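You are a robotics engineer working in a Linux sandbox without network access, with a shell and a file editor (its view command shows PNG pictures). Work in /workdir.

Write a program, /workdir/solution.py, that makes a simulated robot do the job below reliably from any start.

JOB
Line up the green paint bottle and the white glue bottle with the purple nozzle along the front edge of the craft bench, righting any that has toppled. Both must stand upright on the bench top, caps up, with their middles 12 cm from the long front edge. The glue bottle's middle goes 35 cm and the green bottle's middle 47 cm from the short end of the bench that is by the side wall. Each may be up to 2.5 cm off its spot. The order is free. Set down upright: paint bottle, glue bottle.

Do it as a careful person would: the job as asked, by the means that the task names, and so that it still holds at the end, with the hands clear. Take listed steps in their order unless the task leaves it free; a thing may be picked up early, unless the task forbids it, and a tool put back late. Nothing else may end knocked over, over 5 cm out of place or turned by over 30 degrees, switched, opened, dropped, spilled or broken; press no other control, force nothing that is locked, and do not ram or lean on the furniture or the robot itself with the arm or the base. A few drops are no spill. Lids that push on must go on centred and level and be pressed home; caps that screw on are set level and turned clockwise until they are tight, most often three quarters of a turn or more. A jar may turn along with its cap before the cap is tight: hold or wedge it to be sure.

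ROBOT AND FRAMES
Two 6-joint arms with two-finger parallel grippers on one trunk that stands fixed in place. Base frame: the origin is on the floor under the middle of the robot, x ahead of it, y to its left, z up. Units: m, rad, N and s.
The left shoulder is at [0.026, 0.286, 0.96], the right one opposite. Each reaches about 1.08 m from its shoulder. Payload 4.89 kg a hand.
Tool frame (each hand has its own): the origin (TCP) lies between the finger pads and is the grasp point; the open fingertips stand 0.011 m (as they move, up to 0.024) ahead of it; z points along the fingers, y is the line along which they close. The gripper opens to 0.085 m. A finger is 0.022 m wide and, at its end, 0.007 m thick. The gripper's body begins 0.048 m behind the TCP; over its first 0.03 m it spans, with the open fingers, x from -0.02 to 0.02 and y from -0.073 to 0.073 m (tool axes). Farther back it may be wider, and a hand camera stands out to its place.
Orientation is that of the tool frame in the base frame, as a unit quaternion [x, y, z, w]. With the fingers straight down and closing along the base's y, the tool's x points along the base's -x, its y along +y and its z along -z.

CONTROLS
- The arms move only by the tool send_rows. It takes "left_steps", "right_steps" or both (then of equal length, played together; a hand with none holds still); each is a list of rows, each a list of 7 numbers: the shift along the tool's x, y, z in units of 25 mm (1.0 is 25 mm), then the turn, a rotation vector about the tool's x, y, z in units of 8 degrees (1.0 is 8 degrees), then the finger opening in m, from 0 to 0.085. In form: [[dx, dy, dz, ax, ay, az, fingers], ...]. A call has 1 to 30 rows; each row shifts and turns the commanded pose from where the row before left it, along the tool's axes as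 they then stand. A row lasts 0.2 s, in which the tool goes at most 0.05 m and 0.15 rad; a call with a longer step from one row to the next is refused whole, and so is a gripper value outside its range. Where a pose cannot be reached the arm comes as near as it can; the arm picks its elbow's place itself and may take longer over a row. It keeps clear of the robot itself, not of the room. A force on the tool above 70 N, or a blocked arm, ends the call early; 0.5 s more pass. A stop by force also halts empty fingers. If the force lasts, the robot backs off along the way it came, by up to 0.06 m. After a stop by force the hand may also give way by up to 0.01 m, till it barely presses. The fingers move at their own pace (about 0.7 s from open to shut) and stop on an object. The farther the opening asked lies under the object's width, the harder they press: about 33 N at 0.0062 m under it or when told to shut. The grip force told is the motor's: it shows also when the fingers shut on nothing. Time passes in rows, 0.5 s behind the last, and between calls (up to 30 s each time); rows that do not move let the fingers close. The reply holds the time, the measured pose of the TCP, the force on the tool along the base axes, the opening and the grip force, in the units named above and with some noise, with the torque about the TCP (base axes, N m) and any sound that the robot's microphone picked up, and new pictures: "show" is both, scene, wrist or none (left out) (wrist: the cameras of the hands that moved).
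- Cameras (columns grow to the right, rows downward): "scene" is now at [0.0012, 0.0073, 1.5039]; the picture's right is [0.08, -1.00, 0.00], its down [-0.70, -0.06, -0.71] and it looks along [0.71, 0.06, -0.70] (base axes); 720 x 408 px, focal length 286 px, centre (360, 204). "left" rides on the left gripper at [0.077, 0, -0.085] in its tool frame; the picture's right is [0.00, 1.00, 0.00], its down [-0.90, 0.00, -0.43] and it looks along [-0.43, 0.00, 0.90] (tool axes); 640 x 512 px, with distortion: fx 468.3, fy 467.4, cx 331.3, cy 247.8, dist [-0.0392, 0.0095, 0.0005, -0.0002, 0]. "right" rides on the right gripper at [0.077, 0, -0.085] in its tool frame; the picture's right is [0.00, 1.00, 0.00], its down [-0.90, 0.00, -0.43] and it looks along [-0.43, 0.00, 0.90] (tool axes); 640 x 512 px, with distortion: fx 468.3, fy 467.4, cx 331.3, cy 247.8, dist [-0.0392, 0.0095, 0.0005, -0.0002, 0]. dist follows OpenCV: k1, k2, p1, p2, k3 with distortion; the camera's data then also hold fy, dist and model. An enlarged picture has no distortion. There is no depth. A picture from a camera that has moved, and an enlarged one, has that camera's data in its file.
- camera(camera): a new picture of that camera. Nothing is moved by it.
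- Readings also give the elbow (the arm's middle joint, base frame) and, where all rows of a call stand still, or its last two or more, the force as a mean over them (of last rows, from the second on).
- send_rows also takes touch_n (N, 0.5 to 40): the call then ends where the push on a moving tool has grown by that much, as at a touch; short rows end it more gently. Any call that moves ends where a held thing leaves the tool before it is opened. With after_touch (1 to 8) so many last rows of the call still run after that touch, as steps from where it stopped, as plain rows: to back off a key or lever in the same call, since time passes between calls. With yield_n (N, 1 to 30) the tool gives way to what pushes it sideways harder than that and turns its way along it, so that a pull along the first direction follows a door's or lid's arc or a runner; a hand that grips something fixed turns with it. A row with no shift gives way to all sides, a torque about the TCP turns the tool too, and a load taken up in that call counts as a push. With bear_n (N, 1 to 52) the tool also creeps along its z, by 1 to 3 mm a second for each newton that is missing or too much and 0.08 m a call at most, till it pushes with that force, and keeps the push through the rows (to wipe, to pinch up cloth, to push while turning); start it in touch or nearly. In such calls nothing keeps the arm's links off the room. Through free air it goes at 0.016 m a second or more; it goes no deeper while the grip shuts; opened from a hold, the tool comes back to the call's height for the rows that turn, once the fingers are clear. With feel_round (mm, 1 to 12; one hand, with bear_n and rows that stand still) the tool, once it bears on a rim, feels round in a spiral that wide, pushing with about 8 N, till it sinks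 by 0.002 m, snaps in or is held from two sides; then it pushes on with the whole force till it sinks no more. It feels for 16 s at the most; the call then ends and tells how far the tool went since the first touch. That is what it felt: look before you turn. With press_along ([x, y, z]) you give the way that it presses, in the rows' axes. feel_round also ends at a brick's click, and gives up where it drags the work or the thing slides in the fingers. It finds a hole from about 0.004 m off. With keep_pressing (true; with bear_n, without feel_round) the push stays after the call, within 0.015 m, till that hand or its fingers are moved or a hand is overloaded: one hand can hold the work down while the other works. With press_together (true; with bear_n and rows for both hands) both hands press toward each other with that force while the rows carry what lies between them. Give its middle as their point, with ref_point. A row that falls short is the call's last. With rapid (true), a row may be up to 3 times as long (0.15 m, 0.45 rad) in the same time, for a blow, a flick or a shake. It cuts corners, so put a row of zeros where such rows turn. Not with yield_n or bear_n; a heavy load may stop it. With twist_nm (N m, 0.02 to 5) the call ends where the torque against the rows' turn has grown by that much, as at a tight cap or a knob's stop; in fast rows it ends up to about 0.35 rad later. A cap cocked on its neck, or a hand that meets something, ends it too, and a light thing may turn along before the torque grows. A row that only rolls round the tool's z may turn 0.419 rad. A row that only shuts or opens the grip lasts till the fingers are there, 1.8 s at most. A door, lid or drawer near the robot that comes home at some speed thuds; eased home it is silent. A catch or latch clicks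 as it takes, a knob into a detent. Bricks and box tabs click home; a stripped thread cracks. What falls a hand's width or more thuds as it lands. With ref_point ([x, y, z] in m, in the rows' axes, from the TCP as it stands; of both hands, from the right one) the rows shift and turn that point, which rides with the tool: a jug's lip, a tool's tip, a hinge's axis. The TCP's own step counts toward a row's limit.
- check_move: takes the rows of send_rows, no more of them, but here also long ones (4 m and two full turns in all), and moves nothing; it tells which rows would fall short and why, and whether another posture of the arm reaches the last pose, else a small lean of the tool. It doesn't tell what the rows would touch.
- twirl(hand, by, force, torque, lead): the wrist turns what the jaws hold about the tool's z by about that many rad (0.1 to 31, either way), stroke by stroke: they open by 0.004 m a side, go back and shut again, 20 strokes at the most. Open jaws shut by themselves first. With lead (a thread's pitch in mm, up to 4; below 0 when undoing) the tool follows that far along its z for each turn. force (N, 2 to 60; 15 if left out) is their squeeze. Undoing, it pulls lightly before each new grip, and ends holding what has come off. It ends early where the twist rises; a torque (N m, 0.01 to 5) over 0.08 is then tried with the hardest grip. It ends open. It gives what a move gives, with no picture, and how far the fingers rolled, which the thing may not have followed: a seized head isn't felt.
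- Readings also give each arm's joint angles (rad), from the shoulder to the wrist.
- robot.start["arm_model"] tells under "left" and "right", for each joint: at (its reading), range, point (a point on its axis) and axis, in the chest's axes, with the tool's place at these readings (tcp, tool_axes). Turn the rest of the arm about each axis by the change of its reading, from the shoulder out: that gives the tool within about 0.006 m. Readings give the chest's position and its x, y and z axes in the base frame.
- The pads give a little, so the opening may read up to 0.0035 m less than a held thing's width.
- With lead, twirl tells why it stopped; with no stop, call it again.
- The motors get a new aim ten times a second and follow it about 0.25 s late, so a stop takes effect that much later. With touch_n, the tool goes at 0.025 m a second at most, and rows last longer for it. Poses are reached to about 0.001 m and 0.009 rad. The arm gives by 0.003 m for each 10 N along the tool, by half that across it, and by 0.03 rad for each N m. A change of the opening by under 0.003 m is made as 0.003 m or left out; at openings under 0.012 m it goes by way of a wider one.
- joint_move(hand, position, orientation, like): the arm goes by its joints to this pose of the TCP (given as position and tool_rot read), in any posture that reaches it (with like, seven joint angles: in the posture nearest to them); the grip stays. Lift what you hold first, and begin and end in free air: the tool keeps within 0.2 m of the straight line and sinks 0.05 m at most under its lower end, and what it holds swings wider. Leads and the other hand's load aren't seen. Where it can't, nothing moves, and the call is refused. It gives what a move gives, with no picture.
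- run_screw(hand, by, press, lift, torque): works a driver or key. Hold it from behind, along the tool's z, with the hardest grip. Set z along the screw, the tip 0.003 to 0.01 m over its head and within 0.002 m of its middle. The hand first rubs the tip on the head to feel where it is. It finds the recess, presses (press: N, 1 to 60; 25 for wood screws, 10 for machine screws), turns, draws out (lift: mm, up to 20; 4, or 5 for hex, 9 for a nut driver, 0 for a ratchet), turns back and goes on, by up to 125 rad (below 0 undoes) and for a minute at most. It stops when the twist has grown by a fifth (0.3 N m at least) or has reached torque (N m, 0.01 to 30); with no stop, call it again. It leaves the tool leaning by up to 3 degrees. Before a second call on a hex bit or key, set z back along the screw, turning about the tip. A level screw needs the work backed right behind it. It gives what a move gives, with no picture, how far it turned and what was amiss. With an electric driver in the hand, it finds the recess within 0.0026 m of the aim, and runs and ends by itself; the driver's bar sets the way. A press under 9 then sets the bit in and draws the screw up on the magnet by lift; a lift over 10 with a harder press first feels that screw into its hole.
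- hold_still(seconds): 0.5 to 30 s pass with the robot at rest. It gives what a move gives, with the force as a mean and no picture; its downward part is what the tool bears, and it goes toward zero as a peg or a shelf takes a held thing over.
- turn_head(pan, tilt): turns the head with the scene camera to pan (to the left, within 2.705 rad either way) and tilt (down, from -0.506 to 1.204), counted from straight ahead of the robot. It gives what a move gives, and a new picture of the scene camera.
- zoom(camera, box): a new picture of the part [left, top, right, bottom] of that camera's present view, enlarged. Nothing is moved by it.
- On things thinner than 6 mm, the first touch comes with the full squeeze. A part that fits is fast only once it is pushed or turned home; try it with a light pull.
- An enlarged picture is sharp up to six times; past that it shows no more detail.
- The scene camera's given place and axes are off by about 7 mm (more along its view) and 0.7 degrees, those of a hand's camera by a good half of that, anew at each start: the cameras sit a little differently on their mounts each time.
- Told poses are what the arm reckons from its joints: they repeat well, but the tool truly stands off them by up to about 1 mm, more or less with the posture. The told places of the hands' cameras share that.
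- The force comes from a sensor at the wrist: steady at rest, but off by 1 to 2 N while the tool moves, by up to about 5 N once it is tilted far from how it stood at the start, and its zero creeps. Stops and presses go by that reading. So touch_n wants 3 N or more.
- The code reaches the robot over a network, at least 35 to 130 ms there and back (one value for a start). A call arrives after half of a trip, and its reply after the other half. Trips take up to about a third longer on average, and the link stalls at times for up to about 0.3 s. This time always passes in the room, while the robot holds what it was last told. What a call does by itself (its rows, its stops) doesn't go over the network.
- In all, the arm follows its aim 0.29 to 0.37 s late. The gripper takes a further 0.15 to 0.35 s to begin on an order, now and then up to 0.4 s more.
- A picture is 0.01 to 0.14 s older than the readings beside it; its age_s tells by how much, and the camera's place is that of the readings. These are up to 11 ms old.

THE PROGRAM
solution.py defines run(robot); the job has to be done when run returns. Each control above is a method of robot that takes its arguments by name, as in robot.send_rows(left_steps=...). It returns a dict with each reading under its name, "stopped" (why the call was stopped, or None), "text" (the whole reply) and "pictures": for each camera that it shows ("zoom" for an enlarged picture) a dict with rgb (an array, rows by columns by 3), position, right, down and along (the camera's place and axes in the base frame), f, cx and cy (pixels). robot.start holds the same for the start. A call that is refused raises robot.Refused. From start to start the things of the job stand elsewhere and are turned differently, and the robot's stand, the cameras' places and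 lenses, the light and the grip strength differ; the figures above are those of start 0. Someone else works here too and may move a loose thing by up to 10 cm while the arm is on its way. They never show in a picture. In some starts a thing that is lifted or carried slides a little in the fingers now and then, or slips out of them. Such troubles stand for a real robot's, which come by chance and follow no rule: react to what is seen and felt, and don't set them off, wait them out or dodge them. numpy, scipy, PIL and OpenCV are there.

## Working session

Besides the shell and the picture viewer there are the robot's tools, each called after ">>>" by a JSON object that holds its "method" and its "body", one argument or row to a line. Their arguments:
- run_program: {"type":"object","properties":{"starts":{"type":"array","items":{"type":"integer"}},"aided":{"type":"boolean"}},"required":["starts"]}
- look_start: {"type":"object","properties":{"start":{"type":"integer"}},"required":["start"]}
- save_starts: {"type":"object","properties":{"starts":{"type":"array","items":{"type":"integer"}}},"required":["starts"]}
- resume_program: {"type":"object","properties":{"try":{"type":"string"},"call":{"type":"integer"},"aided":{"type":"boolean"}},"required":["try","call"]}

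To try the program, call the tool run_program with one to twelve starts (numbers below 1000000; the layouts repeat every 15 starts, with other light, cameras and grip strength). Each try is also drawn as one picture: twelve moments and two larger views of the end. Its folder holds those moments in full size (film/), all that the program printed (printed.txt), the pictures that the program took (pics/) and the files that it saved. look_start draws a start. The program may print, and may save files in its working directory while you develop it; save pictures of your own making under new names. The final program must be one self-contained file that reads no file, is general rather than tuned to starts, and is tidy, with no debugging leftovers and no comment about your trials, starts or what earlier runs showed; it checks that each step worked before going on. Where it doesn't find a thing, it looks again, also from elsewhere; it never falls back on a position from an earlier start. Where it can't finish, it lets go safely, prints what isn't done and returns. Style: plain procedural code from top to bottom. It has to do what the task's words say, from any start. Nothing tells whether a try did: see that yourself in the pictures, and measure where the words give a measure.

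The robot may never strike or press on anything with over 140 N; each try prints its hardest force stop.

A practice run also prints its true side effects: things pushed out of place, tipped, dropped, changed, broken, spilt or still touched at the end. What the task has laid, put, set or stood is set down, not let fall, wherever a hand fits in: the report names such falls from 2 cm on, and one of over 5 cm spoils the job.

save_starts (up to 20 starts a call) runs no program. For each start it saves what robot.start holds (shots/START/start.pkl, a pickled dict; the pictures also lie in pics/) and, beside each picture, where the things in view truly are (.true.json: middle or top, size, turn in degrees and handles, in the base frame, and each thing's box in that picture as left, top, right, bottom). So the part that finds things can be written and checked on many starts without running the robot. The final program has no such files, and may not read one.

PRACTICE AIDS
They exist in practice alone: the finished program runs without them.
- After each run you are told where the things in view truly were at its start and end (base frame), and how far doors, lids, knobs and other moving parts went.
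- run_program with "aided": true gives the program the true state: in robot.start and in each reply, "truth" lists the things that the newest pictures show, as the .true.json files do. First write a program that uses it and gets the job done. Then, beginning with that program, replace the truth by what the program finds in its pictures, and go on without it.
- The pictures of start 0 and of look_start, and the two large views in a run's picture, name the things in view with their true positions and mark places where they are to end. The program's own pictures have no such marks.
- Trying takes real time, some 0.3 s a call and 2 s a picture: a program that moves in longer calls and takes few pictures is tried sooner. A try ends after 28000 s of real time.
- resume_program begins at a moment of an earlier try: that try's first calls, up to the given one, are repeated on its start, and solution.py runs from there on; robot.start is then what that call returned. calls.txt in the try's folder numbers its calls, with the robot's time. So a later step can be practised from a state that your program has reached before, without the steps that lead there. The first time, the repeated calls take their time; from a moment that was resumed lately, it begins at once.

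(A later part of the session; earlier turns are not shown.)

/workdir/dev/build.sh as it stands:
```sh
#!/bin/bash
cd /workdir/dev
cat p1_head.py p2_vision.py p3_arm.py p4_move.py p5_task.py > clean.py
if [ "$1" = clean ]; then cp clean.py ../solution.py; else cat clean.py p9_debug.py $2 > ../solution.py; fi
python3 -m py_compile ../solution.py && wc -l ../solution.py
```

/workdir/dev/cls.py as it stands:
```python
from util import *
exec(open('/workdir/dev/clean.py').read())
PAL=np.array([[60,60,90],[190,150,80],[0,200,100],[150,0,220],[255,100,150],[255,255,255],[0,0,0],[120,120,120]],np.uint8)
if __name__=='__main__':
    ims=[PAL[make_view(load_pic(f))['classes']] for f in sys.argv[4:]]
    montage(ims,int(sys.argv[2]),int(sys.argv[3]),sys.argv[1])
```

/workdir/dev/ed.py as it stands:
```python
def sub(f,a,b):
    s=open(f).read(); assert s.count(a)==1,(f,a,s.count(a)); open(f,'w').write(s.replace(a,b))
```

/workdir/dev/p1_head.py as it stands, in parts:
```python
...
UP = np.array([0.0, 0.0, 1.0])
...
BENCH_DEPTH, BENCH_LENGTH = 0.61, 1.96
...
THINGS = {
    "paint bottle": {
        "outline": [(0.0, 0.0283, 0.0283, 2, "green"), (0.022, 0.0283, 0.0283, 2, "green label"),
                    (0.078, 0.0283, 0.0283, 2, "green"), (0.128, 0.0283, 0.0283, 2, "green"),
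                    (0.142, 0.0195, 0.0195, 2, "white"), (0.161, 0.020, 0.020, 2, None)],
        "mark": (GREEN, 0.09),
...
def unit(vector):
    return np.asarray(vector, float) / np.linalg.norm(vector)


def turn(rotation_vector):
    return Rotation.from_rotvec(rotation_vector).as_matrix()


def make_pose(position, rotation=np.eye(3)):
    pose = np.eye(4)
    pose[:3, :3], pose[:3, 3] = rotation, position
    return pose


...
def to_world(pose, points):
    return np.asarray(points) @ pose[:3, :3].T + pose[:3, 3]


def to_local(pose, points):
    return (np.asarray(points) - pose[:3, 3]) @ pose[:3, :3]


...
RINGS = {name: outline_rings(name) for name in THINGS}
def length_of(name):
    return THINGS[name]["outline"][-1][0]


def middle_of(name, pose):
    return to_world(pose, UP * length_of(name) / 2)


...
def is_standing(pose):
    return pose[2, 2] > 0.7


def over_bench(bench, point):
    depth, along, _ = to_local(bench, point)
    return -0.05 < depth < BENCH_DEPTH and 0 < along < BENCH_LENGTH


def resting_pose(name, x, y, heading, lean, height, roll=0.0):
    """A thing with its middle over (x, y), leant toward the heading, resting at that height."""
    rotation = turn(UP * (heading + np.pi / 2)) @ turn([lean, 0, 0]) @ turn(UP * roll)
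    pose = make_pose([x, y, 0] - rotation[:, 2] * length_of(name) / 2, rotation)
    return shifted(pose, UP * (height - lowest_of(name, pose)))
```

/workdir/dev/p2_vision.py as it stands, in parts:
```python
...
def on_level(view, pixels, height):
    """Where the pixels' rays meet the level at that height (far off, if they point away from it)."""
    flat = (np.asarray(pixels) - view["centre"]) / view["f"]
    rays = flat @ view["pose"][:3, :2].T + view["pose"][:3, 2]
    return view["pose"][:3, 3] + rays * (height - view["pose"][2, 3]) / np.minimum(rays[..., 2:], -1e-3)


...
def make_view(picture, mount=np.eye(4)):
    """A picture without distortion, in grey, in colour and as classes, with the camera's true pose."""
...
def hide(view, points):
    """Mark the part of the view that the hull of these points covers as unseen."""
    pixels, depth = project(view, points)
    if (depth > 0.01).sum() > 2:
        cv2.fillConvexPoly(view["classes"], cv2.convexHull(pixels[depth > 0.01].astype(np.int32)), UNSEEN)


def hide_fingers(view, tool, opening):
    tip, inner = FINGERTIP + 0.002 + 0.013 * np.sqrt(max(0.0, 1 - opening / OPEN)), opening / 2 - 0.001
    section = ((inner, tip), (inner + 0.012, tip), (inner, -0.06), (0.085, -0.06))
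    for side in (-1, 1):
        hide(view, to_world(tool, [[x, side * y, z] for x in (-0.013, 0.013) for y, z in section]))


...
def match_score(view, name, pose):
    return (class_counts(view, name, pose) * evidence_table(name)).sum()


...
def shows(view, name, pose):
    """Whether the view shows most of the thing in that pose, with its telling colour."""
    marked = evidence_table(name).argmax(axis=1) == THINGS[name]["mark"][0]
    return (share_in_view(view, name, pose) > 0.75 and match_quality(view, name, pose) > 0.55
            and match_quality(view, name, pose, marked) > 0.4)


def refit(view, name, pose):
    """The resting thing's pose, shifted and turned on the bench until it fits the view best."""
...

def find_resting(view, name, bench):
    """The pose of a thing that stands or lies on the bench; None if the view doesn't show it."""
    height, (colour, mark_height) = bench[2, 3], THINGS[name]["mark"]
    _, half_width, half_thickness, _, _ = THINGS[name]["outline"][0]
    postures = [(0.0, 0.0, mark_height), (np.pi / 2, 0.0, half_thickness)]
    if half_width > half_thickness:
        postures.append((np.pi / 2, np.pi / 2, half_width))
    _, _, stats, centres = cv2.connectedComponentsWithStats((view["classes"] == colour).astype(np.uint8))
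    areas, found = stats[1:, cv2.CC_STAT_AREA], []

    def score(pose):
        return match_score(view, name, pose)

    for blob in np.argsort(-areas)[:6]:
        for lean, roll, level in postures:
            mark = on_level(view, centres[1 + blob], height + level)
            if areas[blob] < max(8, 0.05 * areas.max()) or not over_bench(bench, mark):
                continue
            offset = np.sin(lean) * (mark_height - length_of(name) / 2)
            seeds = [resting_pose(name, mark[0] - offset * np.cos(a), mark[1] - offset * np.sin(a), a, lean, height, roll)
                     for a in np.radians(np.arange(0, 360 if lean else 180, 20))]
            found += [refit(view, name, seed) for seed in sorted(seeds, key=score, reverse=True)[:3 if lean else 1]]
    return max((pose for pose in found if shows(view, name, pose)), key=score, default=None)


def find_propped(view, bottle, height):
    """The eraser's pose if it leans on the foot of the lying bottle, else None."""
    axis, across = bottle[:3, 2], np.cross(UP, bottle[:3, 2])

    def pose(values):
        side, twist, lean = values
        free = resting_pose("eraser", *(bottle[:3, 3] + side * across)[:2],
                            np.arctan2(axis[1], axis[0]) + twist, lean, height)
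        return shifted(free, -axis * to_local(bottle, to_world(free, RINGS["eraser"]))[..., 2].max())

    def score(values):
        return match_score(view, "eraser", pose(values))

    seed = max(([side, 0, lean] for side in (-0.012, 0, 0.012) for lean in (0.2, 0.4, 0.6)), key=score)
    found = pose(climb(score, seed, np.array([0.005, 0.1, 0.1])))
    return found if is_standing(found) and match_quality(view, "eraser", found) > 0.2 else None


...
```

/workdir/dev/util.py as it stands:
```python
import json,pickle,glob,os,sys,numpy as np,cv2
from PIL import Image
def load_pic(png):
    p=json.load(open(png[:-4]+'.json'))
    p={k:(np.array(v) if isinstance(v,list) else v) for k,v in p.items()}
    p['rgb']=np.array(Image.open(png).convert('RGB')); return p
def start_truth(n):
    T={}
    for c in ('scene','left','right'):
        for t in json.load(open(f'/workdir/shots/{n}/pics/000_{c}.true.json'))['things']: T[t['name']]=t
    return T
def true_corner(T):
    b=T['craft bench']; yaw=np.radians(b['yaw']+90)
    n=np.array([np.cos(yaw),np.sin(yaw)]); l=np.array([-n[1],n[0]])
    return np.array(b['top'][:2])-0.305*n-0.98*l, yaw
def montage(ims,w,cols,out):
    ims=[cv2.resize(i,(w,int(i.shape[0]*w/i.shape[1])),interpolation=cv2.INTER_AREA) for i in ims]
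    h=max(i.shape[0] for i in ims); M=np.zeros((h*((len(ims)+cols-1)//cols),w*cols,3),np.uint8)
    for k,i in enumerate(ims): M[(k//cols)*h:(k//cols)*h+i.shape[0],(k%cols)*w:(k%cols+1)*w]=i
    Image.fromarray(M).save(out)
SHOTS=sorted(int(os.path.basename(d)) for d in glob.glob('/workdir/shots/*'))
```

>>> {"method": "run_program", "body": {
  "starts": [200,201,202,203,204,205,206,207,208,209,210,211]
}}

```text
start 200: the program ran to its end; ended at 150 s after 95 calls; force stops 0; side effects: none; picture: runs/013_start200/film.png
truly, at the start (base frame, m): paint bottle middle [0.724, 0.187, 0.889], turned 180.0 degrees; craft bench top [0.875, 0.52, 0.86], turned -90.0 degrees; glue bottle middle [0.761, -0.193, 0.947], turned 137.0 degrees; pink eraser middle [0.72, 0.28, 0.888], turned 92.0 degrees; bottle cap middle [0.724, 0.113, 0.889], turned 180.0 degrees; thread spool middle [0.72, 0.331, 0.881], turned -90.0 degrees
truly, at the end (base frame, m): paint bottle middle [0.683, 0.014, 0.939], turned -38.0 degrees; craft bench top [0.875, 0.52, 0.86], turned -90.0 degrees; glue bottle middle [0.686, -0.107, 0.947], turned 137.0 degrees; bottle cap middle [0.683, 0.014, 1.013], turned -38.0 degrees
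truly, parts that move: horse near hindleg turns from -40 (shut) to 70 (open) degrees: 0 at the start, 0 to 0 on the way, 0 at the end; horse tail turns from -70 (shut) to 10 (open) degrees: 0 at the start, 0 to 0 on the way, 0 at the end; horse near foreleg turns from -40 (shut) to 70 (open) degrees: -0 at the start, -0 to -0 on the way, -0 at the end; horse near hind cannon turns from -80 (shut) to 20 (open) degrees: -0 at the start, -0 to -0 on the way, -0 at the end; horse neck turns from -70 (shut) to 15 (open) degrees: -0 at the start, -0 to -0 on the way, -0 at the end; horse near fore cannon turns from -80 (shut) to 20 (open) degrees: -0 at the start, -0 to -0 on the way, -0 at the end; horse off hindleg turns from -40 (shut) to 70 (open) degrees: 0 at the start, 0 to 0 on the way, 0 at the end; horse head turns from -30 (shut) to 30 (open) degrees: -0 at the start, -0 to -0 on the way, -0 at the end
The paint bottle slid in the fingers; setting it down to grip it anew.
The paint bottle stands on its spot.
The glue bottle stands on its spot.

start 201: the program ran to its end; ended at 125 s after 77 calls; force stops 0; side effects: none; picture: runs/013_start201/film.png
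truly, at the start (base frame, m): paint bottle middle [0.724, 0.137, 0.889], turned 180.0 degrees; craft bench top [0.875, 0.47, 0.86], turned -90.0 degrees; glue bottle middle [0.776, -0.304, 0.947], turned -77.0 degrees; bottle cap middle [0.724, 0.063, 0.889], turned 180.0 degrees; pink eraser middle [0.72, 0.23, 0.888], turned 92.0 degrees; thread spool middle [0.72, 0.281, 0.881], turned -90.0 degrees; horse near foreleg middle [0.943, -0.294, 0.995], turned to -0.0 degrees (shut -40.0, open 70.0); horse near hind cannon middle [0.898, -0.418, 0.914], turned to -0.0 degrees (shut -80.0, open 20.0); horse neck middle [0.986, -0.275, 1.101], turned to -0.0 degrees (shut -70.0, open 15.0); wooden model horse middle [0.954, -0.363, 0.969], turned -110.0 degrees
truly, at the end (base frame, m): paint bottle middle [0.685, -0.037, 0.939], turned 22.0 degrees; craft bench top [0.875, 0.47, 0.86], turned -90.0 degrees; glue bottle middle [0.687, -0.156, 0.948], turned -77.0 degrees; back room light switch rocker middle [0.3, -0.635, 1.293], turned to 7.0 degrees (shut -7.0, open 7.0); bottle cap middle [0.685, -0.037, 1.013], turned 22.0 degrees
truly, parts that move: horse near foreleg turns from -40 (shut) to 70 (open) degrees: -0 at the start, -0 to -0 on the way, -0 at the end; horse near hind cannon turns from -80 (shut) to 20 (open) degrees: -0 at the start, -0 to -0 on the way, -0 at the end; horse neck turns from -70 (shut) to 15 (open) degrees: -0 at the start, -0 to -0 on the way, -0 at the end; horse near hindleg turns from -40 (shut) to 70 (open) degrees: 0 at the start, 0 to 0 on the way, 0 at the end; horse tail turns from -70 (shut) to 10 (open) degrees: 0 at the start, 0 to 0 on the way, 0 at the end; horse head turns from -30 (shut) to 30 (open) degrees: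 -0 at the start, -0 to -0 on the way, -0 at the end; horse near fore cannon turns from -80 (shut) to 20 (open) degrees: -0 at the start, -0 to -0 on the way, -0 at the end; horse off hindleg turns from -40 (shut) to 70 (open) degrees: 0 at the start, 0 to 0 on the way, 0 at the end
The paint bottle stands on its spot.
The glue bottle stands on its spot.

start 202: the program ran to its end; ended at 114 s after 75 calls; force stops 0; side effects: none; picture: runs/013_start202/film.png
truly, at the start (base frame, m): paint bottle middle [0.724, 0.137, 0.889], turned 180.0 degrees; craft bench top [0.875, 0.47, 0.86], turned -90.0 degrees; glue bottle middle [0.763, -0.276, 0.947], turned 153.0 degrees; pink eraser middle [0.72, 0.23, 0.888], turned 92.0 degrees; thread spool middle [0.72, 0.281, 0.881], turned -90.0 degrees; back room light switch rocker middle [0.3, -0.635, 1.293], turned to 7.0 degrees (shut -7.0, open 7.0); bottle cap middle [0.724, 0.063, 0.889], turned 180.0 degrees
truly, at the end (base frame, m): paint bottle middle [0.686, -0.04, 0.939], turned 22.0 degrees; craft bench top [0.875, 0.47, 0.86], turned -90.0 degrees; glue bottle middle [0.684, -0.16, 0.947], turned 153.0 degrees; back room light switch rocker middle [0.3, -0.635, 1.293], turned to 7.0 degrees (shut -7.0, open 7.0); bottle cap middle [0.686, -0.04, 1.013], turned 22.0 degrees
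truly, parts that move: back room light switch rocker turns from -7 (shut) to 7 (open) degrees: 7 at the start, 7 to 7 on the way, 7 at the end; horse near hindleg turns from -40 (shut) to 70 (open) degrees: 0 at the start, 0 to 0 on the way, 0 at the end; horse tail turns from -70 (shut) to 10 (open) degrees: 0 at the start, 0 to 0 on the way, 0 at the end; horse near foreleg turns from -40 (shut) to 70 (open) degrees: -0 at the start, -0 to -0 on the way, -0 at the end; horse near hind cannon turns from -80 (shut) to 20 (open) degrees: -0 at the start, -0 to -0 on the way, -0 at the end; horse neck turns from -70 (shut) to 15 (open) degrees: -0 at the start, -0 to -0 on the way, -0 at the end; horse head turns from -30 (shut) to 30 (open) degrees: -0 at the start, -0 to -0 on the way, -0 at the end; horse near fore cannon turns from -80 (shut) to 20 (open) degrees: -0 at the start, -0 to -0 on the way, -0 at the end
The paint bottle stands on its spot.
The glue bottle stands on its spot.

start 203: the program ran to its end; ended at 116 s after 77 calls; force stops 0; side effects: none; picture: runs/013_start203/film.png
truly, at the start (base frame, m): paint bottle middle [0.724, 0.187, 0.889], turned 180.0 degrees; craft bench top [0.875, 0.52, 0.86], turned -90.0 degrees; glue bottle middle [0.798, -0.27, 0.947], turned -153.0 degrees; pink eraser middle [0.72, 0.28, 0.888], turned 92.0 degrees; thread spool middle [0.72, 0.331, 0.881], turned -90.0 degrees; bottle cap middle [0.724, 0.113, 0.889], turned 180.0 degrees
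truly, at the end (base frame, m): paint bottle middle [0.689, 0.011, 0.939], turned -38.0 degrees; craft bench top [0.875, 0.52, 0.86], turned -90.0 degrees; glue bottle middle [0.686, -0.11, 0.948], turned -153.0 degrees; bottle cap middle [0.689, 0.011, 1.013], turned -38.0 degrees
truly, parts that move: horse near hindleg turns from -40 (shut) to 70 (open) degrees: 0 at the start, 0 to 0 on the way, 0 at the end; horse near foreleg turns from -40 (shut) to 70 (open) degrees: -0 at the start, -0 to -0 on the way, -0 at the end; horse near hind cannon turns from -80 (shut) to 20 (open) degrees: -0 at the start, -0 to -0 on the way, -0 at the end; horse neck turns from -70 (shut) to 15 (open) degrees: -0 at the start, -0 to -0 on the way, -0 at the end; horse head turns from -30 (shut) to 30 (open) degrees: -0 at the start, -0 to -0 on the way, -0 at the end; horse near fore cannon turns from -80 (shut) to 20 (open) degrees: -0 at the start, -0 to -0 on the way, -0 at the end; horse off hind cannon turns from -80 (shut) to 20 (open) degrees: -0 at the start, -0 to -0 on the way, -0 at the end; sander switch turns from -12 (shut) to 12 (open) degrees: -12 at the start, -12 to -12 on the way, -12 at the end
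The paint bottle stands on its spot.
The glue bottle stands on its spot.

start 204: the program ran to its end; ended at 148 s after 96 calls; force stops 0; side effects: none; picture: runs/013_start204/film.png
truly, at the start (base frame, m): paint bottle middle [0.724, 0.187, 0.889], turned 180.0 degrees; craft bench top [0.875, 0.52, 0.86], turned -90.0 degrees; glue bottle middle [0.744, -0.25, 0.947], turned 4.0 degrees; pink eraser middle [0.72, 0.28, 0.888], turned 92.0 degrees; thread spool middle [0.72, 0.331, 0.881], turned -90.0 degrees; bottle cap middle [0.724, 0.113, 0.889], turned 180.0 degrees; back room light switch rocker middle [0.3, -0.585, 1.293], turned to 7.0 degrees (shut -7.0, open 7.0)
truly, at the end (base frame, m): paint bottle middle [0.685, 0.01, 0.939], turned -38.0 degrees; craft bench top [0.875, 0.52, 0.86], turned -90.0 degrees; glue bottle middle [0.685, -0.109, 0.947], turned 4.0 degrees; back room light switch rocker middle [0.3, -0.585, 1.293], turned to 7.0 degrees (shut -7.0, open 7.0); bottle cap middle [0.685, 0.01, 1.013], turned -38.0 degrees
truly, parts that move: back room light switch rocker turns from -7 (shut) to 7 (open) degrees: 7 at the start, 7 to 7 on the way, 7 at the end; horse near hindleg turns from -40 (shut) to 70 (open) degrees: 0 at the start, 0 to 0 on the way, 0 at the end; horse tail turns from -70 (shut) to 10 (open) degrees: 0 at the start, 0 to 0 on the way, 0 at the end; horse near foreleg turns from -40 (shut) to 70 (open) degrees: -0 at the start, -0 to -0 on the way, -0 at the end; horse near hind cannon turns from -80 (shut) to 20 (open) degrees: -0 at the start, -0 to -0 on the way, -0 at the end; horse neck turns from -70 (shut) to 15 (open) degrees: -0 at the start, -0 to -0 on the way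, -0 at the end; horse head turns from -30 (shut) to 30 (open) degrees: -0 at the start, -0 to -0 on the way, -0 at the end; horse near fore cannon turns from -80 (shut) to 20 (open) degrees: -0 at the start, -0 to -0 on the way, -0 at the end
The paint bottle slid in the fingers; setting it down to grip it anew.
The paint bottle stands on its spot.
The glue bottle stands on its spot.

start 205: the program ran to its end; ended at 149 s after 92 calls; force stops 0; side effects: none; picture: runs/013_start205/film.png
truly, at the start (base frame, m): paint bottle middle [0.724, 0.137, 0.889], turned 180.0 degrees; craft bench top [0.875, 0.47, 0.86], turned -90.0 degrees; glue bottle middle [0.752, -0.254, 0.947], turned -139.0 degrees; pink eraser middle [0.72, 0.23, 0.888], turned 92.0 degrees; thread spool middle [0.72, 0.281, 0.881], turned -90.0 degrees; bottle cap middle [0.724, 0.063, 0.889], turned 180.0 degrees
truly, at the end (base frame, m): paint bottle middle [0.684, -0.038, 0.939], turned 22.0 degrees; craft bench top [0.875, 0.47, 0.86], turned -90.0 degrees; glue bottle middle [0.684, -0.162, 0.948], turned -137.0 degrees; bottle cap middle [0.684, -0.038, 1.013], turned 22.0 degrees
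truly, parts that move: horse near hindleg turns from -40 (shut) to 70 (open) degrees: 0 at the start, 0 to 0 on the way, 0 at the end; horse near hind cannon turns from -80 (shut) to 20 (open) degrees: -0 at the start, -0 to -0 on the way, -0 at the end; horse neck turns from -70 (shut) to 15 (open) degrees: -0 at the start, -0 to -0 on the way, -0 at the end; horse near foreleg turns from -40 (shut) to 70 (open) degrees: -0 at the start, -0 to -0 on the way, -0 at the end; horse tail turns from -70 (shut) to 10 (open) degrees: 0 at the start, 0 to 0 on the way, 0 at the end; horse head turns from -30 (shut) to 30 (open) degrees: -0 at the start, -0 to -0 on the way, -0 at the end; horse near fore cannon turns from -80 (shut) to 20 (open) degrees: -0 at the start, -0 to -0 on the way, -0 at the end; sander switch turns from -12 (shut) to 12 (open) degrees: -12 at the start, -12 to -12 on the way, -12 at the end
The glue bottle slid in the fingers; setting it down to grip it anew.
The paint bottle stands on its spot.
The glue bottle stands on its spot.

start 206: the program ran to its end; ended at 111 s after 75 calls; force stops 0; side effects: none; picture: runs/013_start206/film.png
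truly, at the start (base frame, m): paint bottle middle [0.724, 0.187, 0.889], turned 180.0 degrees; craft bench top [0.875, 0.52, 0.86], turned -90.0 degrees; glue bottle middle [0.777, -0.198, 0.947], turned 80.0 degrees; pink eraser middle [0.72, 0.28, 0.888], turned 92.0 degrees; thread spool middle [0.72, 0.331, 0.881], turned -90.0 degrees; bottle cap middle [0.724, 0.113, 0.889], turned 180.0 degrees
truly, at the end (base frame, m): paint bottle middle [0.683, 0.013, 0.939], turned -38.0 degrees; craft bench top [0.875, 0.52, 0.86], turned -90.0 degrees; glue bottle middle [0.685, -0.107, 0.947], turned 80.0 degrees; bottle cap middle [0.683, 0.013, 1.013], turned -38.0 degrees
truly, parts that move: horse near foreleg turns from -40 (shut) to 70 (open) degrees: -0 at the start, -0 to -0 on the way, -0 at the end; horse near hind cannon turns from -80 (shut) to 20 (open) degrees: -0 at the start, -0 to -0 on the way, -0 at the end; horse neck turns from -70 (shut) to 15 (open) degrees: -0 at the start, -0 to -0 on the way, -0 at the end; horse near fore cannon turns from -80 (shut) to 20 (open) degrees: -0 at the start, -0 to -0 on the way, -0 at the end; horse head turns from -30 (shut) to 30 (open) degrees: -0 at the start, -0 to -0 on the way, -0 at the end; horse near hindleg turns from -40 (shut) to 70 (open) degrees: 0 at the start, 0 to 0 on the way, 0 at the end; horse tail turns from -70 (shut) to 10 (open) degrees: 0 at the start, 0 to 0 on the way, 0 at the end; horse off hindleg turns from -40 (shut) to 70 (open) degrees: 0 at the start, 0 to 0 on the way, 0 at the end
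The paint bottle stands on its spot.
The glue bottle stands on its spot.

start 207: the program ran to its end; ended at 115 s after 75 calls; force stops 0; side effects: none; picture: runs/013_start207/film.png
truly, at the start (base frame, m): paint bottle middle [0.724, 0.187, 0.889], turned 180.0 degrees; craft bench top [0.875, 0.52, 0.86], turned -90.0 degrees; glue bottle middle [0.751, -0.239, 0.947], turned -172.0 degrees; pink eraser middle [0.72, 0.28, 0.888], turned 92.0 degrees; bottle cap middle [0.724, 0.113, 0.889], turned 180.0 degrees; thread spool middle [0.72, 0.331, 0.881], turned -90.0 degrees; horse near hindleg middle [0.9, -0.363, 0.995], turned to 0.0 degrees (shut -40.0, open 70.0); horse tail middle [0.919, -0.41, 1.027], turned to 0.0 degrees (shut -70.0, open 10.0); horse near foreleg middle [0.943, -0.244, 0.995], turned to -0.0 degrees (shut -40.0, open 70.0); horse neck middle [0.986, -0.225, 1.101], turned to -0.0 degrees (shut -70.0, open 15.0)
truly, at the end (base frame, m): paint bottle middle [0.686, 0.01, 0.939], turned -38.0 degrees; craft bench top [0.875, 0.52, 0.86], turned -90.0 degrees; glue bottle middle [0.686, -0.109, 0.947], turned -173.0 degrees; bottle cap middle [0.686, 0.01, 1.013], turned -38.0 degrees
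truly, parts that move: horse near hindleg turns from -40 (shut) to 70 (open) degrees: 0 at the start, 0 to 0 on the way, 0 at the end; horse tail turns from -70 (shut) to 10 (open) degrees: 0 at the start, 0 to 0 on the way, 0 at the end; horse near foreleg turns from -40 (shut) to 70 (open) degrees: -0 at the start, -0 to -0 on the way, -0 at the end; horse neck turns from -70 (shut) to 15 (open) degrees: -0 at the start, -0 to -0 on the way, -0 at the end; horse near hind cannon turns from -80 (shut) to 20 (open) degrees: -0 at the start, -0 to -0 on the way, -0 at the end; horse head turns from -30 (shut) to 30 (open) degrees: -0 at the start, -0 to -0 on the way, -0 at the end; horse near fore cannon turns from -80 (shut) to 20 (open) degrees: -0 at the start, -0 to -0 on the way, -0 at the end; horse off hindleg turns from -40 (shut) to 70 (open) degrees: 0 at the start, 0 to 0 on the way, 0 at the end
The paint bottle stands on its spot.
The glue bottle stands on its spot.

start 208: the program ran to its end; ended at 110 s after 77 calls; force stops 0; side effects: none; picture: runs/013_start208/film.png
truly, at the start (base frame, m): paint bottle middle [0.724, 0.187, 0.889], turned 180.0 degrees; craft bench top [0.875, 0.52, 0.86], turned -90.0 degrees; glue bottle middle [0.739, -0.264, 0.947], turned 140.0 degrees
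truly, at the end (base frame, m): paint bottle middle [0.684, 0.006, 0.939], turned -38.0 degrees; craft bench top [0.875, 0.52, 0.86], turned -90.0 degrees; glue bottle middle [0.685, -0.112, 0.947], turned 139.0 degrees; bottle cap middle [0.684, 0.006, 1.013], turned -38.0 degrees
truly, parts that move: horse near foreleg turns from -40 (shut) to 70 (open) degrees: -0 at the start, -0 to -0 on the way, -0 at the end; horse near hind cannon turns from -80 (shut) to 20 (open) degrees: -0 at the start, -0 to -0 on the way, -0 at the end; horse neck turns from -70 (shut) to 15 (open) degrees: -0 at the start, -0 to -0 on the way, -0 at the end; horse near fore cannon turns from -80 (shut) to 20 (open) degrees: -0 at the start, -0 to -0 on the way, -0 at the end; horse head turns from -30 (shut) to 30 (open) degrees: -0 at the start, -0 to -0 on the way, -0 at the end; horse near hindleg turns from -40 (shut) to 70 (open) degrees: 0 at the start, 0 to 0 on the way, 0 at the end; horse tail turns from -70 (shut) to 10 (open) degrees: 0 at the start, 0 to 0 on the way, 0 at the end; horse off hindleg turns from -40 (shut) to 70 (open) degrees: 0 at the start, 0 to 0 on the way, 0 at the end
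The paint bottle stands on its spot.
The glue bottle stands on its spot.

start 209: the program ran to its end; ended at 136 s after 94 calls; force stops 0; side effects: none; picture: runs/013_start209/film.png
truly, at the start (base frame, m): paint bottle middle [0.724, 0.187, 0.889], turned 180.0 degrees; craft bench top [0.875, 0.52, 0.86], turned -90.0 degrees; glue bottle middle [0.746, -0.261, 0.947], turned 91.0 degrees
truly, at the end (base frame, m): paint bottle middle [0.687, 0.013, 0.939], turned -39.0 degrees; craft bench top [0.875, 0.52, 0.86], turned -90.0 degrees; glue bottle middle [0.685, -0.11, 0.948], turned 91.0 degrees; bottle cap middle [0.687, 0.013, 1.013], turned -39.0 degrees
truly, parts that move: horse near hindleg turns from -40 (shut) to 70 (open) degrees: 0 at the start, 0 to 0 on the way, 0 at the end; horse near foreleg turns from -40 (shut) to 70 (open) degrees: -0 at the start, -0 to -0 on the way, -0 at the end; horse near hind cannon turns from -80 (shut) to 20 (open) degrees: -0 at the start, -0 to -0 on the way, -0 at the end; horse neck turns from -70 (shut) to 15 (open) degrees: -0 at the start, -0 to -0 on the way, -0 at the end; horse near fore cannon turns from -80 (shut) to 20 (open) degrees: -0 at the start, -0 to -0 on the way, -0 at the end; horse tail turns from -70 (shut) to 10 (open) degrees: 0 at the start, 0 to 0 on the way, 0 at the end; horse off hindleg turns from -40 (shut) to 70 (open) degrees: 0 at the start, 0 to 0 on the way, 0 at the end; horse head turns from -30 (shut) to 30 (open) degrees: -0 at the start, -0 to -0 on the way, -0 at the end
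The glue bottle slid in the fingers; setting it down to grip it anew.
The paint bottle stands on its spot.
The glue bottle stands on its spot.

start 210: the program ran to its end; ended at 113 s after 77 calls; force stops 0; side effects: none; picture: runs/013_start210/film.png
truly, at the start (base frame, m): paint bottle middle [0.724, 0.187, 0.889], turned 180.0 degrees; craft bench top [0.875, 0.52, 0.86], turned -90.0 degrees; glue bottle middle [0.788, -0.264, 0.947], turned 44.0 degrees; bottle cap middle [0.724, 0.113, 0.889], turned 180.0 degrees; pink eraser middle [0.72, 0.28, 0.888], turned 92.0 degrees
truly, at the end (base frame, m): paint bottle middle [0.684, 0.009, 0.939], turned -38.0 degrees; craft bench top [0.875, 0.52, 0.86], turned -90.0 degrees; glue bottle middle [0.685, -0.105, 0.947], turned 44.0 degrees; bottle cap middle [0.684, 0.009, 1.013], turned -38.0 degrees
truly, parts that move: horse near hindleg turns from -40 (shut) to 70 (open) degrees: 0 at the start, 0 to 0 on the way, 0 at the end; horse near foreleg turns from -40 (shut) to 70 (open) degrees: -0 at the start, -0 to -0 on the way, -0 at the end; horse near hind cannon turns from -80 (shut) to 20 (open) degrees: -0 at the start, -0 to -0 on the way, -0 at the end; horse neck turns from -70 (shut) to 15 (open) degrees: -0 at the start, -0 to -0 on the way, -0 at the end; horse near fore cannon turns from -80 (shut) to 20 (open) degrees: -0 at the start, -0 to -0 on the way, -0 at the end; horse head turns from -30 (shut) to 30 (open) degrees: -0 at the start, -0 to -0 on the way, -0 at the end; horse tail turns from -70 (shut) to 10 (open) degrees: 0 at the start, 0 to 0 on the way, 0 at the end; horse off hindleg turns from -40 (shut) to 70 (open) degrees: 0 at the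 start, 0 to 0 on the way, 0 at the end
The paint bottle stands on its spot.
The glue bottle stands on its spot.

start 211: the program ran to its end; ended at 112 s after 71 calls; force stops 0; side effects: none; picture: runs/013_start211/film.png
truly, at the start (base frame, m): paint bottle middle [0.344, 0.68, 0.889], turned -135.0 degrees; craft bench top [0.216, 1.022, 0.86], turned -45.0 degrees; glue bottle middle [0.699, 0.414, 0.947], turned 86.0 degrees; thread spool middle [0.24, 0.778, 0.881], turned -45.0 degrees; back room light switch rocker middle [0.59, -0.166, 1.293], turned to 7.0 degrees (shut -7.0, open 7.0); pink eraser middle [0.275, 0.742, 0.888], turned 137.0 degrees; glue gun switch middle [0.115, 1.064, 0.892], turned to -12.0 degrees (shut -12.0, open 12.0); small picture frame middle [-0.064, 0.969, 0.867], turned -43.0 degrees; bottle cap middle [0.397, 0.627, 0.889], turned -135.0 degrees; pyrography pen middle [0.399, 0.923, 0.879], turned -45.0 degrees; pyrography pen switch middle [0.441, 0.88, 0.89], turned to -12.0 degrees (shut -12.0, open 12.0); pen rest tile middle [0.4, 0.923, 0.863], turned -45.0 degrees; glue gun trigger middle [0.097, 1.098, 0.875], slid to -0.0 (shut 0.0, open 0.012); glue gun middle [0.112, 1.088, 0.875], turned -45.0 degrees; glue gun cord middle [0.242, 1.106, 0.877]
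truly, at the end (base frame, m): paint bottle middle [0.443, 0.529, 0.939], turned -53.0 degrees; glue bottle middle [0.526, 0.448, 0.947], turned 87.0 degrees; bottle cap middle [0.443, 0.529, 1.013], turned -53.0 degrees; sander switch middle [0.654, 0.724, 0.978], turned to -12.0 degrees (shut -12.0, open 12.0); horse head middle [0.8, 0.618, 1.125], turned to -0.0 degrees (shut -30.0, open 30.0); pink eraser middle [0.268, 0.749, 0.887], turned -119.0 degrees; horse neck middle [0.821, 0.573, 1.101], turned to -0.0 degrees (shut -70.0, open 15.0); palm sander middle [0.663, 0.719, 0.917], turned -35.0 degrees; thread spool middle [0.24, 0.778, 0.881], turned -45.0 degrees
truly, parts that move: back room light switch rocker turns from -7 (shut) to 7 (open) degrees: 7 at the start, 7 to 7 on the way, 7 at the end; glue gun switch turns from -12 (shut) to 12 (open) degrees: -12 at the start, -12 to -12 on the way, -12 at the end; pyrography pen switch turns from -12 (shut) to 12 (open) degrees: -12 at the start, -12 to -12 on the way, -12 at the end; glue gun trigger slides from 0 (shut) to 12 (open) mm: -0 at the start, -0 to -0 on the way, -0 at the end; horse near hindleg turns from -40 (shut) to 70 (open) degrees: 0 at the start, 0 to 0 on the way, 0 at the end; horse tail turns from -70 (shut) to 10 (open) degrees: 0 at the start, 0 to 0 on the way, 0 at the end; horse near foreleg turns from -40 (shut) to 70 (open) degrees: -0 at the start, -0 to -0 on the way, -0 at the end; horse near hind cannon turns from -80 (shut) to 20 (open) degrees: -0 at the start, -0 to -0 on the way, -0 at the end
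The paint bottle stands on its spot.
The glue bottle stands on its spot.
```

```bash
cd /workdir; grep -c "FAILED\|Traceback" runs/013_*/log.txt | tr '\n' ' '; echo; for d in runs/013_*; do echo $d $(grep "^find_resting glue" $d/log.txt | head -1 | cut -d' ' -f4-6) $(grep "^find_resting paint" $d/log.txt | head -1 | cut -d' ' -f4-6) $(grep "^find_resting spool" $d/log.txt | tail -1 | cut -d' ' -f3-5) $(grep "^find_resting eraser" $d/log.txt | tail -1 | cut -d' ' -f3-7); done; cat runs/013_*/log.txt | grep "^refit" | awk '{print $2,$8,$(NF-7),$(NF-6),$(NF-5),$(NF-3),$(NF-1)}' | sort -k6 -n | head -12; cat runs/013_*/log.txt | grep "^refit" | awk '{print $2,$8,$(NF-7),$(NF-6),$(NF-5),$(NF-3),$(NF-1), $(NF-1)-$(NF-3)}' | sort -k8 -n | tail -6
```

```text
runs/013_start200/log.txt:0 runs/013_start201/log.txt:0 runs/013_start202/log.txt:0 runs/013_start203/log.txt:0 runs/013_start204/log.txt:0 runs/013_start205/log.txt:0 runs/013_start206/log.txt:0 runs/013_start207/log.txt:0 runs/013_start208/log.txt:0 runs/013_start209/log.txt:0 runs/013_start210/log.txt:0 runs/013_start211/log.txt:0 
runs/013_start200 [760, -191, 945] [726, 186, 885] [723, 333, 879] [722, 300, 885] tilt 0
runs/013_start201 [774, -304, 947] [722, 136, 888] [538, 144, 874] [525, 21, 867] tilt 90
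runs/013_start202 [764, -278, 950] [721, 134, 890] [540, -65, 876] [540, 0, 890] tilt 0
runs/013_start203 [798, -272, 947] [723, 185, 888] [523, 194, 873] [530, 153, 866] tilt 90
runs/013_start204 [744, -251, 947] [723, 183, 888] [540, 298, 873] [527, 106, 866] tilt 90
runs/013_start205 [752, -254, 947] [723, 133, 888] [506, -87, 873] [514, -114, 870] tilt 90
runs/013_start206 [775, -197, 945] [720, 186, 886] [514, 180, 871] [525, 148, 864] tilt 90
runs/013_start207 [751, -240, 947] [724, 186, 888] [720, 332, 881] [523, 86, 867] tilt 90
runs/013_start208 [740, -266, 950] [724, 184, 891] [531, 145, 877] [530, 188, 870] tilt 90
runs/013_start209 [746, -263, 947] [723, 184, 888] [719, 329, 881] [533, 107, 866] tilt 90
runs/013_start210 [788, -266, 949] [721, 184, 890] [717, 331, 883] [534, 58, 889] tilt 0
runs/013_start211 [699, 413, 949] [346, 675, 889] [193, 545, 875] [237, 511, 868] tilt 90
glue 0 [1, 0, 0] 0.68 0.70
glue 0 [-1, 0, 0] 0.70 0.71
glue 0 [0, 0, 0] 0.70 0.70
glue 0 [-1, 0, 0] 0.73 0.75
glue 0 [-1, 0, 0] 0.74 0.76
glue 0 [-3, 0, 0] 0.76 0.85
glue 0 [-1, 0, 0] 0.77 0.78
glue 0 [-1, -1, 0] 0.78 0.79
glue 0 [-1, 1, 0] 0.78 0.83
glue 0 [-2, 0, 0] 0.79 0.85
glue 0 [0, 0, 0] 0.79 0.80
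glue 0 [0, 0, 0] 0.79 0.80
paint 90 [0, 2, 0] 0.83 0.87 0.04
glue 0 [-1, 1, 0] 0.78 0.83 0.05
paint 90 [1, 2, 0] 0.83 0.88 0.05
glue 0 [-2, 0, 0] 0.79 0.85 0.06
paint 90 [-4, 1, 0] 0.82 0.90 0.08
glue 0 [-3, 0, 0] 0.76 0.85 0.09
```

View /workdir/runs/013_start204/film.png

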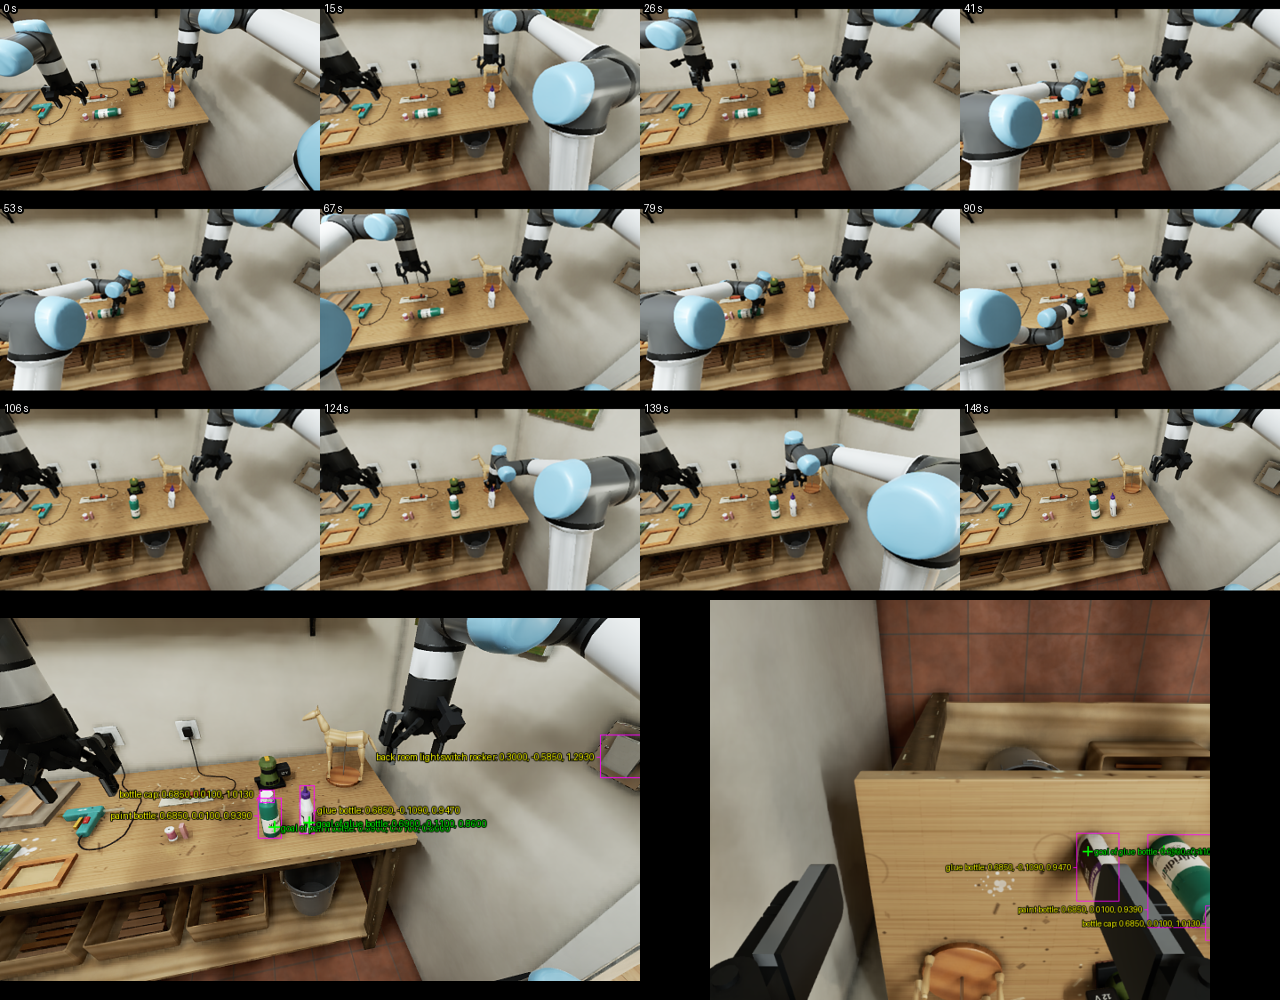

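```bash
cd /workdir/dev; python3 - <<'EOF'
from ed import sub
sub('p1_head.py','''def over_bench(bench, point):
    depth, along, _ = to_local(bench, point)
    return -0.05 < depth < BENCH_DEPTH and 0 < along < BENCH_LENGTH
''','''def over_bench(bench, point, overhang=0.0):
    depth, along, _ = to_local(bench, point)
    return -overhang < depth < BENCH_DEPTH and 0 < along < BENCH_LENGTH
''')
sub('p2_vision.py','''    areas, found = stats[1:, cv2.CC_STAT_AREA], []
''','''    areas, overhang, found = stats[1:, cv2.CC_STAT_AREA], abs(mark_height - length_of(name) / 2), []
''')
sub('p2_vision.py','''    for blob in np.argsort(-areas)[:6]:
        for lean, roll, level in postures:
            mark = on_level(view, centres[1 + blob], height + level)
            if areas[blob] < max(8, 0.05 * areas.max()) or not over_bench(bench, mark):
                continue
''','''    blobs = [blob for blob in np.argsort(-areas) if areas[blob] >= 8
             and over_bench(bench, on_level(view, centres[1 + blob], height + half_thickness), overhang)]
    for blob in (blob for blob in blobs[:6] if areas[blob] > 0.05 * areas[blobs[0]]):
        for lean, roll, level in postures:
            mark = on_level(view, centres[1 + blob], height + level)
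''')
sub('p2_vision.py','''    return max((pose for pose in found if shows(view, name, pose)), key=score, default=None)
''','''    found = [pose for pose in found if shows(view, name, pose) and over_bench(bench, middle_of(name, pose))]
    return max(found, key=score, default=None)
''')
EOF
./build.sh; cat t_vis.py | head -30; cat t_prop.py; ls ../runs/013_start204/pics | head -40 | tr '\n' ' '
```

```text
1162 ../solution.py
from util import *
import time
exec(open('p1_head.py').read()+open('p2_vision.py').read())
PAL=np.array([[0,0,90],[190,150,80],[0,200,100],[160,0,255],[255,130,170],[255,255,255],[0,0,0],[120,120,120]],np.uint8)
def tool_of(s,h): return make_pose(s[h+'_position'],Rotation.from_quat(s[h+'_tool_rot']).as_matrix())
def overlay(view,things):
    im=PAL[view['classes']].copy()
    for name,pose in things:
        if pose is None: continue
        px,_=project(view,to_world(pose,RINGS[name]))
        for i in range(len(px)-1): cv2.polylines(im,[cv2.convexHull(px[i:i+2].reshape(-1,2).astype(np.int32))],True,(255,0,0),1)
    return im
if __name__=='__main__':
  ims=[]
  for n in SHOTS:
    s=pickle.load(open(f'../shots/{n}/start.pkl','rb')); T=start_truth(n); c,yaw=true_corner(T)
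    B=make_pose([*c,0.86],turn(UP*yaw)); t0=time.time()
    v=make_view(s['pictures']['scene']); b=rough_bench(v,0.85)
    out=f"{n:3d} bench "+(str((to_local(B,b[:3,3])[:2]*1000).round().astype(int))+f" {np.degrees(np.arctan2(b[1,0],b[0,0])-yaw):.0f}" if b is not None else 'None')
    for cam in ('scene','left','right'):
        if cam!='scene': v=make_view(s['pictures'][cam],tool_of(s,cam))
        th=[]
        for name in BOTTLES:
            p=find_resting(v,name,B); th.append((name,p))
            if p is not None: out+=f" |{cam[0]}{name[0]} {'S' if is_standing(p) else 'L%.0f'%np.degrees(np.arctan2(p[1,2],p[0,2]))} {((middle_of(name,p)-T[name]['centre'])[:2]*1000).round().astype(int)} q{match_quality(v,name,p):.2f}"
        if n in (1,4,7,10): ims.append(overlay(v,th))
    print(out,f'{time.time()-t0:.1f}s')
  montage(ims,480,3,'/tmp/a.png')
from cls import *
import re
ims=[]
for d in sorted(glob.glob('../runs/0*_start*')):
    n=int(d.split('start')[-1]); 
    if int(d.split('/')[-1][:3])<7 or not os.path.exists(f'../shots/{n%15}'): continue
    T=start_truth(n%15); c,yaw=true_corner(T); B=make_pose([*c,0.86],turn(UP*yaw))
    for f in sorted(glob.glob(d+'/pics/*[tr].png'))[2:]:
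        if 'scene' in f: continue
        P=load_pic(f); l=to_local(B,P['position'])
        if not (l[2]>0.38 and 0.5<l[1]<0.72 and l[0]<0.06 and abs(np.array(P['right'])@B[:3,0])<0.1): continue
        v=make_view(P); p=find_resting(v,'paint bottle',B)
        if p is None or is_standing(p) or abs(to_local(B,middle_of('paint bottle',p))[1]-0.647)>0.015: continue
        e=find_propped(v,p,0.86)
        print(f[8:].replace('/pics/',' ')[:-4], None if e is None else f"lean {np.degrees(np.arccos(e[2,2])):.0f} q {match_quality(v,'eraser',e):.2f} gap {propped_gap({'things':{'eraser':e,'paint bottle':p}},'paint bottle')}"[:28],end=' | ')
        if e is None or len(ims)<4:
            u=project(v,p[:3,3])[0].astype(int); w=np.s_[u[1]-50:u[1]+50,u[0]-50:u[0]+90]
            ims+=[(np.exp(v['colours'])-8).clip(0,255).astype(np.uint8)[w],PAL[v['classes']][w]]
        break
montage(ims[:12],300,4,'/tmp/m.png')
000_left.json 000_left.png 000_right.json 000_right.png 000_scene.json 000_scene.png 003_right.json 003_right.png 006_right.json 006_right.png 008_right.json 008_right.png 010_right.json 010_right.png 013_right.json 013_right.png 014_right.json 014_right.png 018_left.json 018_left.png 020_left.json 020_left.png 023_left.json 023_left.png 025_left.json 025_left.png 028_left.json 028_left.png 030_left.json 030_left.png 033_left.json 033_left.png 035_left.json 035_left.png 040_left.json 040_left.png 048_right.json 048_right.png 052_left.json 052_left.png 
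```

```bash
cd /workdir/dev; python3 - <<'EOF'
s=open('p2_vision.py').read()
a=s.index('def find_resting('); b=s.index('def find_propped(')
new='''def colour_patches(view, colour):
    """The middle pixels of the patches of that colour, the largest first."""
    _, _, stats, centres = cv2.connectedComponentsWithStats((view["classes"] == colour).astype(np.uint8))
    areas = stats[1:, cv2.CC_STAT_AREA]
    return [centres[1 + i] for i in np.argsort(-areas) if areas[i] >= 12]


def find_resting(view, name, bench):
    """The pose of a thing that stands or lies on the bench; None if the view doesn't show it."""
    height, (colour, mark_height) = bench[2, 3], THINGS[name]["mark"]
    _, half_width, half_thickness, _, _ = THINGS[name]["outline"][0]
    postures = [(0.0, 0.0, mark_height), (np.pi / 2, 0.0, half_thickness)]
    if half_width > half_thickness:
        postures.append((np.pi / 2, np.pi / 2, half_width))
    patches, found = colour_patches(view, colour), []

    def score(pose):
        return match_score(view, name, pose)

    for lean, roll, level in postures:
        offset = np.sin(lean) * (mark_height - length_of(name) / 2)
        marks = [on_level(view, pixel, height + level) for pixel in patches]
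        for x, y, _ in [mark for mark in marks if over_bench(bench, mark, abs(offset))][:4]:
            seeds = [resting_pose(name, x - offset * np.cos(a), y - offset * np.sin(a), a, lean, height, roll)
                     for a in np.radians(np.arange(0, 360 if lean else 180, 20))]
            found += [refit(view, name, seed) for seed in sorted(seeds, key=score)[-3 if lean else -1:]]
    found = [pose for pose in found if shows(view, name, pose) and over_bench(bench, middle_of(name, pose))]
    return max(found, key=score, default=None)


'''
open('p2_vision.py','w').write(s[:a]+new+s[b:])
EOF
./build.sh; cat > t_surv.py <<'EOF'
from cls import *
import time
from multiprocessing import Pool
cam=make_pose([0.077,0,-0.085],np.column_stack([[0,1,0],unit([-0.9,0,-0.43]),unit([-0.43,0,0.9])]))
def one(d):
    n=int(d.split('start')[-1]); T=start_truth(n%15); c,yaw=true_corner(T); B=make_pose([*c,0.86],turn(UP*yaw))
    out=[d[8:]]; tm=0
    for f in sorted(glob.glob(d+'/pics/*t.png'))[2:]:
        P=load_pic(f); l=to_local(B,P['position'])
        if not (l[2]>0.35 and abs(np.array(P['right'])@B[:3,0])<0.1 and abs(P['along'][2])>0.83): continue
        v=make_view(P); hide_fingers(v,v['pose']@np.linalg.inv(cam),0.085); s=''; t=time.process_time()
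        for name in THINGS:
            p=find_resting(v,name,B)
            if p is None: continue
            m=(to_local(B,middle_of(name,p))*100).round().astype(int)
            s+=f"{name[0] if is_standing(p) else name[0].upper()}{m[0]},{m[1]} "
            if name=='spool': hide(v,to_world(p,RINGS[name]).reshape(-1,3))
        tm=max(tm,time.process_time()-t); out.append(s)
    return '| '.join(out)+f' {tm:.1f}s'
if __name__=='__main__':
    cv2.setNumThreads(1)
    with Pool(4) as p: print('\n'.join(p.map(one,sorted(sum((glob.glob(f'../runs/{r}_start*') for r in sys.argv[1:]),[])))))
EOF
python3 t_surv.py 013 010 009
```

```text
1166 ../solution.py
009_start1| g22,21 | g22,21 | P16,65 s15,80 | g22,21 | p12,47 | g13,34 | p12,47 | g12,35 | p12,47  0.5s
009_start11| g21,26 | g21,26 | P15,64 s15,78 | g21,26 | p12,47 | g12,35  0.5s
009_start3| g16,27 | g16,27 | P16,64 s15,79 | g16,27 | p11,47 | p11,47 g11,35  0.5s
009_start4| g21,22 | g21,22 | P15,64 s15,79 | g21,22 | p13,46 | g21,22 | p12,47 | p11,47 g15,33 | p12,47 | p11,47 g11,35 | p12,47  1.1s
009_start5| g19,27 | g19,27 | P16,64 s16,79 | g19,27 | p12,47 | g12,35  0.6s
009_start6| g20,20 | g20,20 | P15,64 s15,79 | g20,20 | p11,47 | p11,47 g11,35  0.7s
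010_start1| g22,21 | g22,21 | P16,65 s15,80 | g22,21 | P16,62 s15,80 e15,76 | g22,21 | p14,55 E16,79 | g22,21 | p12,47 | p12,47 g15,30 | g12,35  0.6s
010_start12| g17,22 | g17,22 | P15,65 s15,79 | g17,22 | p11,47 | p11,47 g11,35 | p11,47  0.8s
010_start13| g17,20 | g17,20 | P15,64 s15,79 | g16,20 | p14,56 s15,79 e15,75 | g17,20 | p11,47 | p11,47 g11,35  0.6s
010_start14| g18,20 | g18,20 | P15,65 s15,79 | g18,20 | p12,47 | g12,35  0.6s
010_start4| g21,22 | g21,22 | P15,64 s15,79 | g21,22 | p12,47 | g11,35 | p12,47  1.1s
013_start200| g19,27 | g19,27 | P15,65 s15,79 | g19,27 | P16,63 s15,79 e15,76 | g19,27 | p11,47 | p11,47 g11,35 | p11,47  0.7s
013_start201| g20,21 | g20,21 | P15,65 s15,80 | g20,21 | p11,47 | p11,47 g11,35 | p11,47  1.0s
013_start202| g19,23 | g19,23 | P15,64 s15,78 | g19,23 | p11,47 | p11,47 g11,35 | p11,47  0.7s
013_start203| g23,18 | g23,18 | P15,65 s14,80 | g23,19 | p12,47 | g12,35 | p12,47  1.0s
013_start204| g18,21 | g18,21 | P15,64 s15,79 | g18,21 | P15,63 s15,79 e15,75 | g18,21 | p12,47 | g12,35 | p12,47  0.6s
013_start205| g18,25 | g18,25 | P15,65 s14,80 | g18,25 | p11,47 | g18,25 | p11,47 | p11,47 g11,34 | p11,47  1.1s
013_start206| g20,26 | g20,26 | P15,64 s15,79 | g20,26 | p11,47 | p11,47 g11,35 | p11,47  0.6s
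013_start207| g18,22 | g18,22 | P15,64 s15,79 | g18,22 | p11,47 | g11,35 | p11,47  0.8s
013_start208| g17,19 | g17,19 | P16,64 s15,79 | g17,19 | p11,46 | p11,46 g11,34 | p11,46  0.6s
013_start209| g17,20 | g17,20 | P16,64 s15,79 | g17,20 | p11,47 | g16,24 | p11,47 | p11,47 g11,35 | p11,47  0.4s
013_start210| g22,19 | g22,19 | P15,64 s15,79 | g21,19 | p11,46 | p11,46 g11,35 | p11,46  0.6s
013_start211| g22,21 | g22,21 | P16,64 s15,79 | g22,21 | p12,47 | g12,35 | p12,47  0.6s
```

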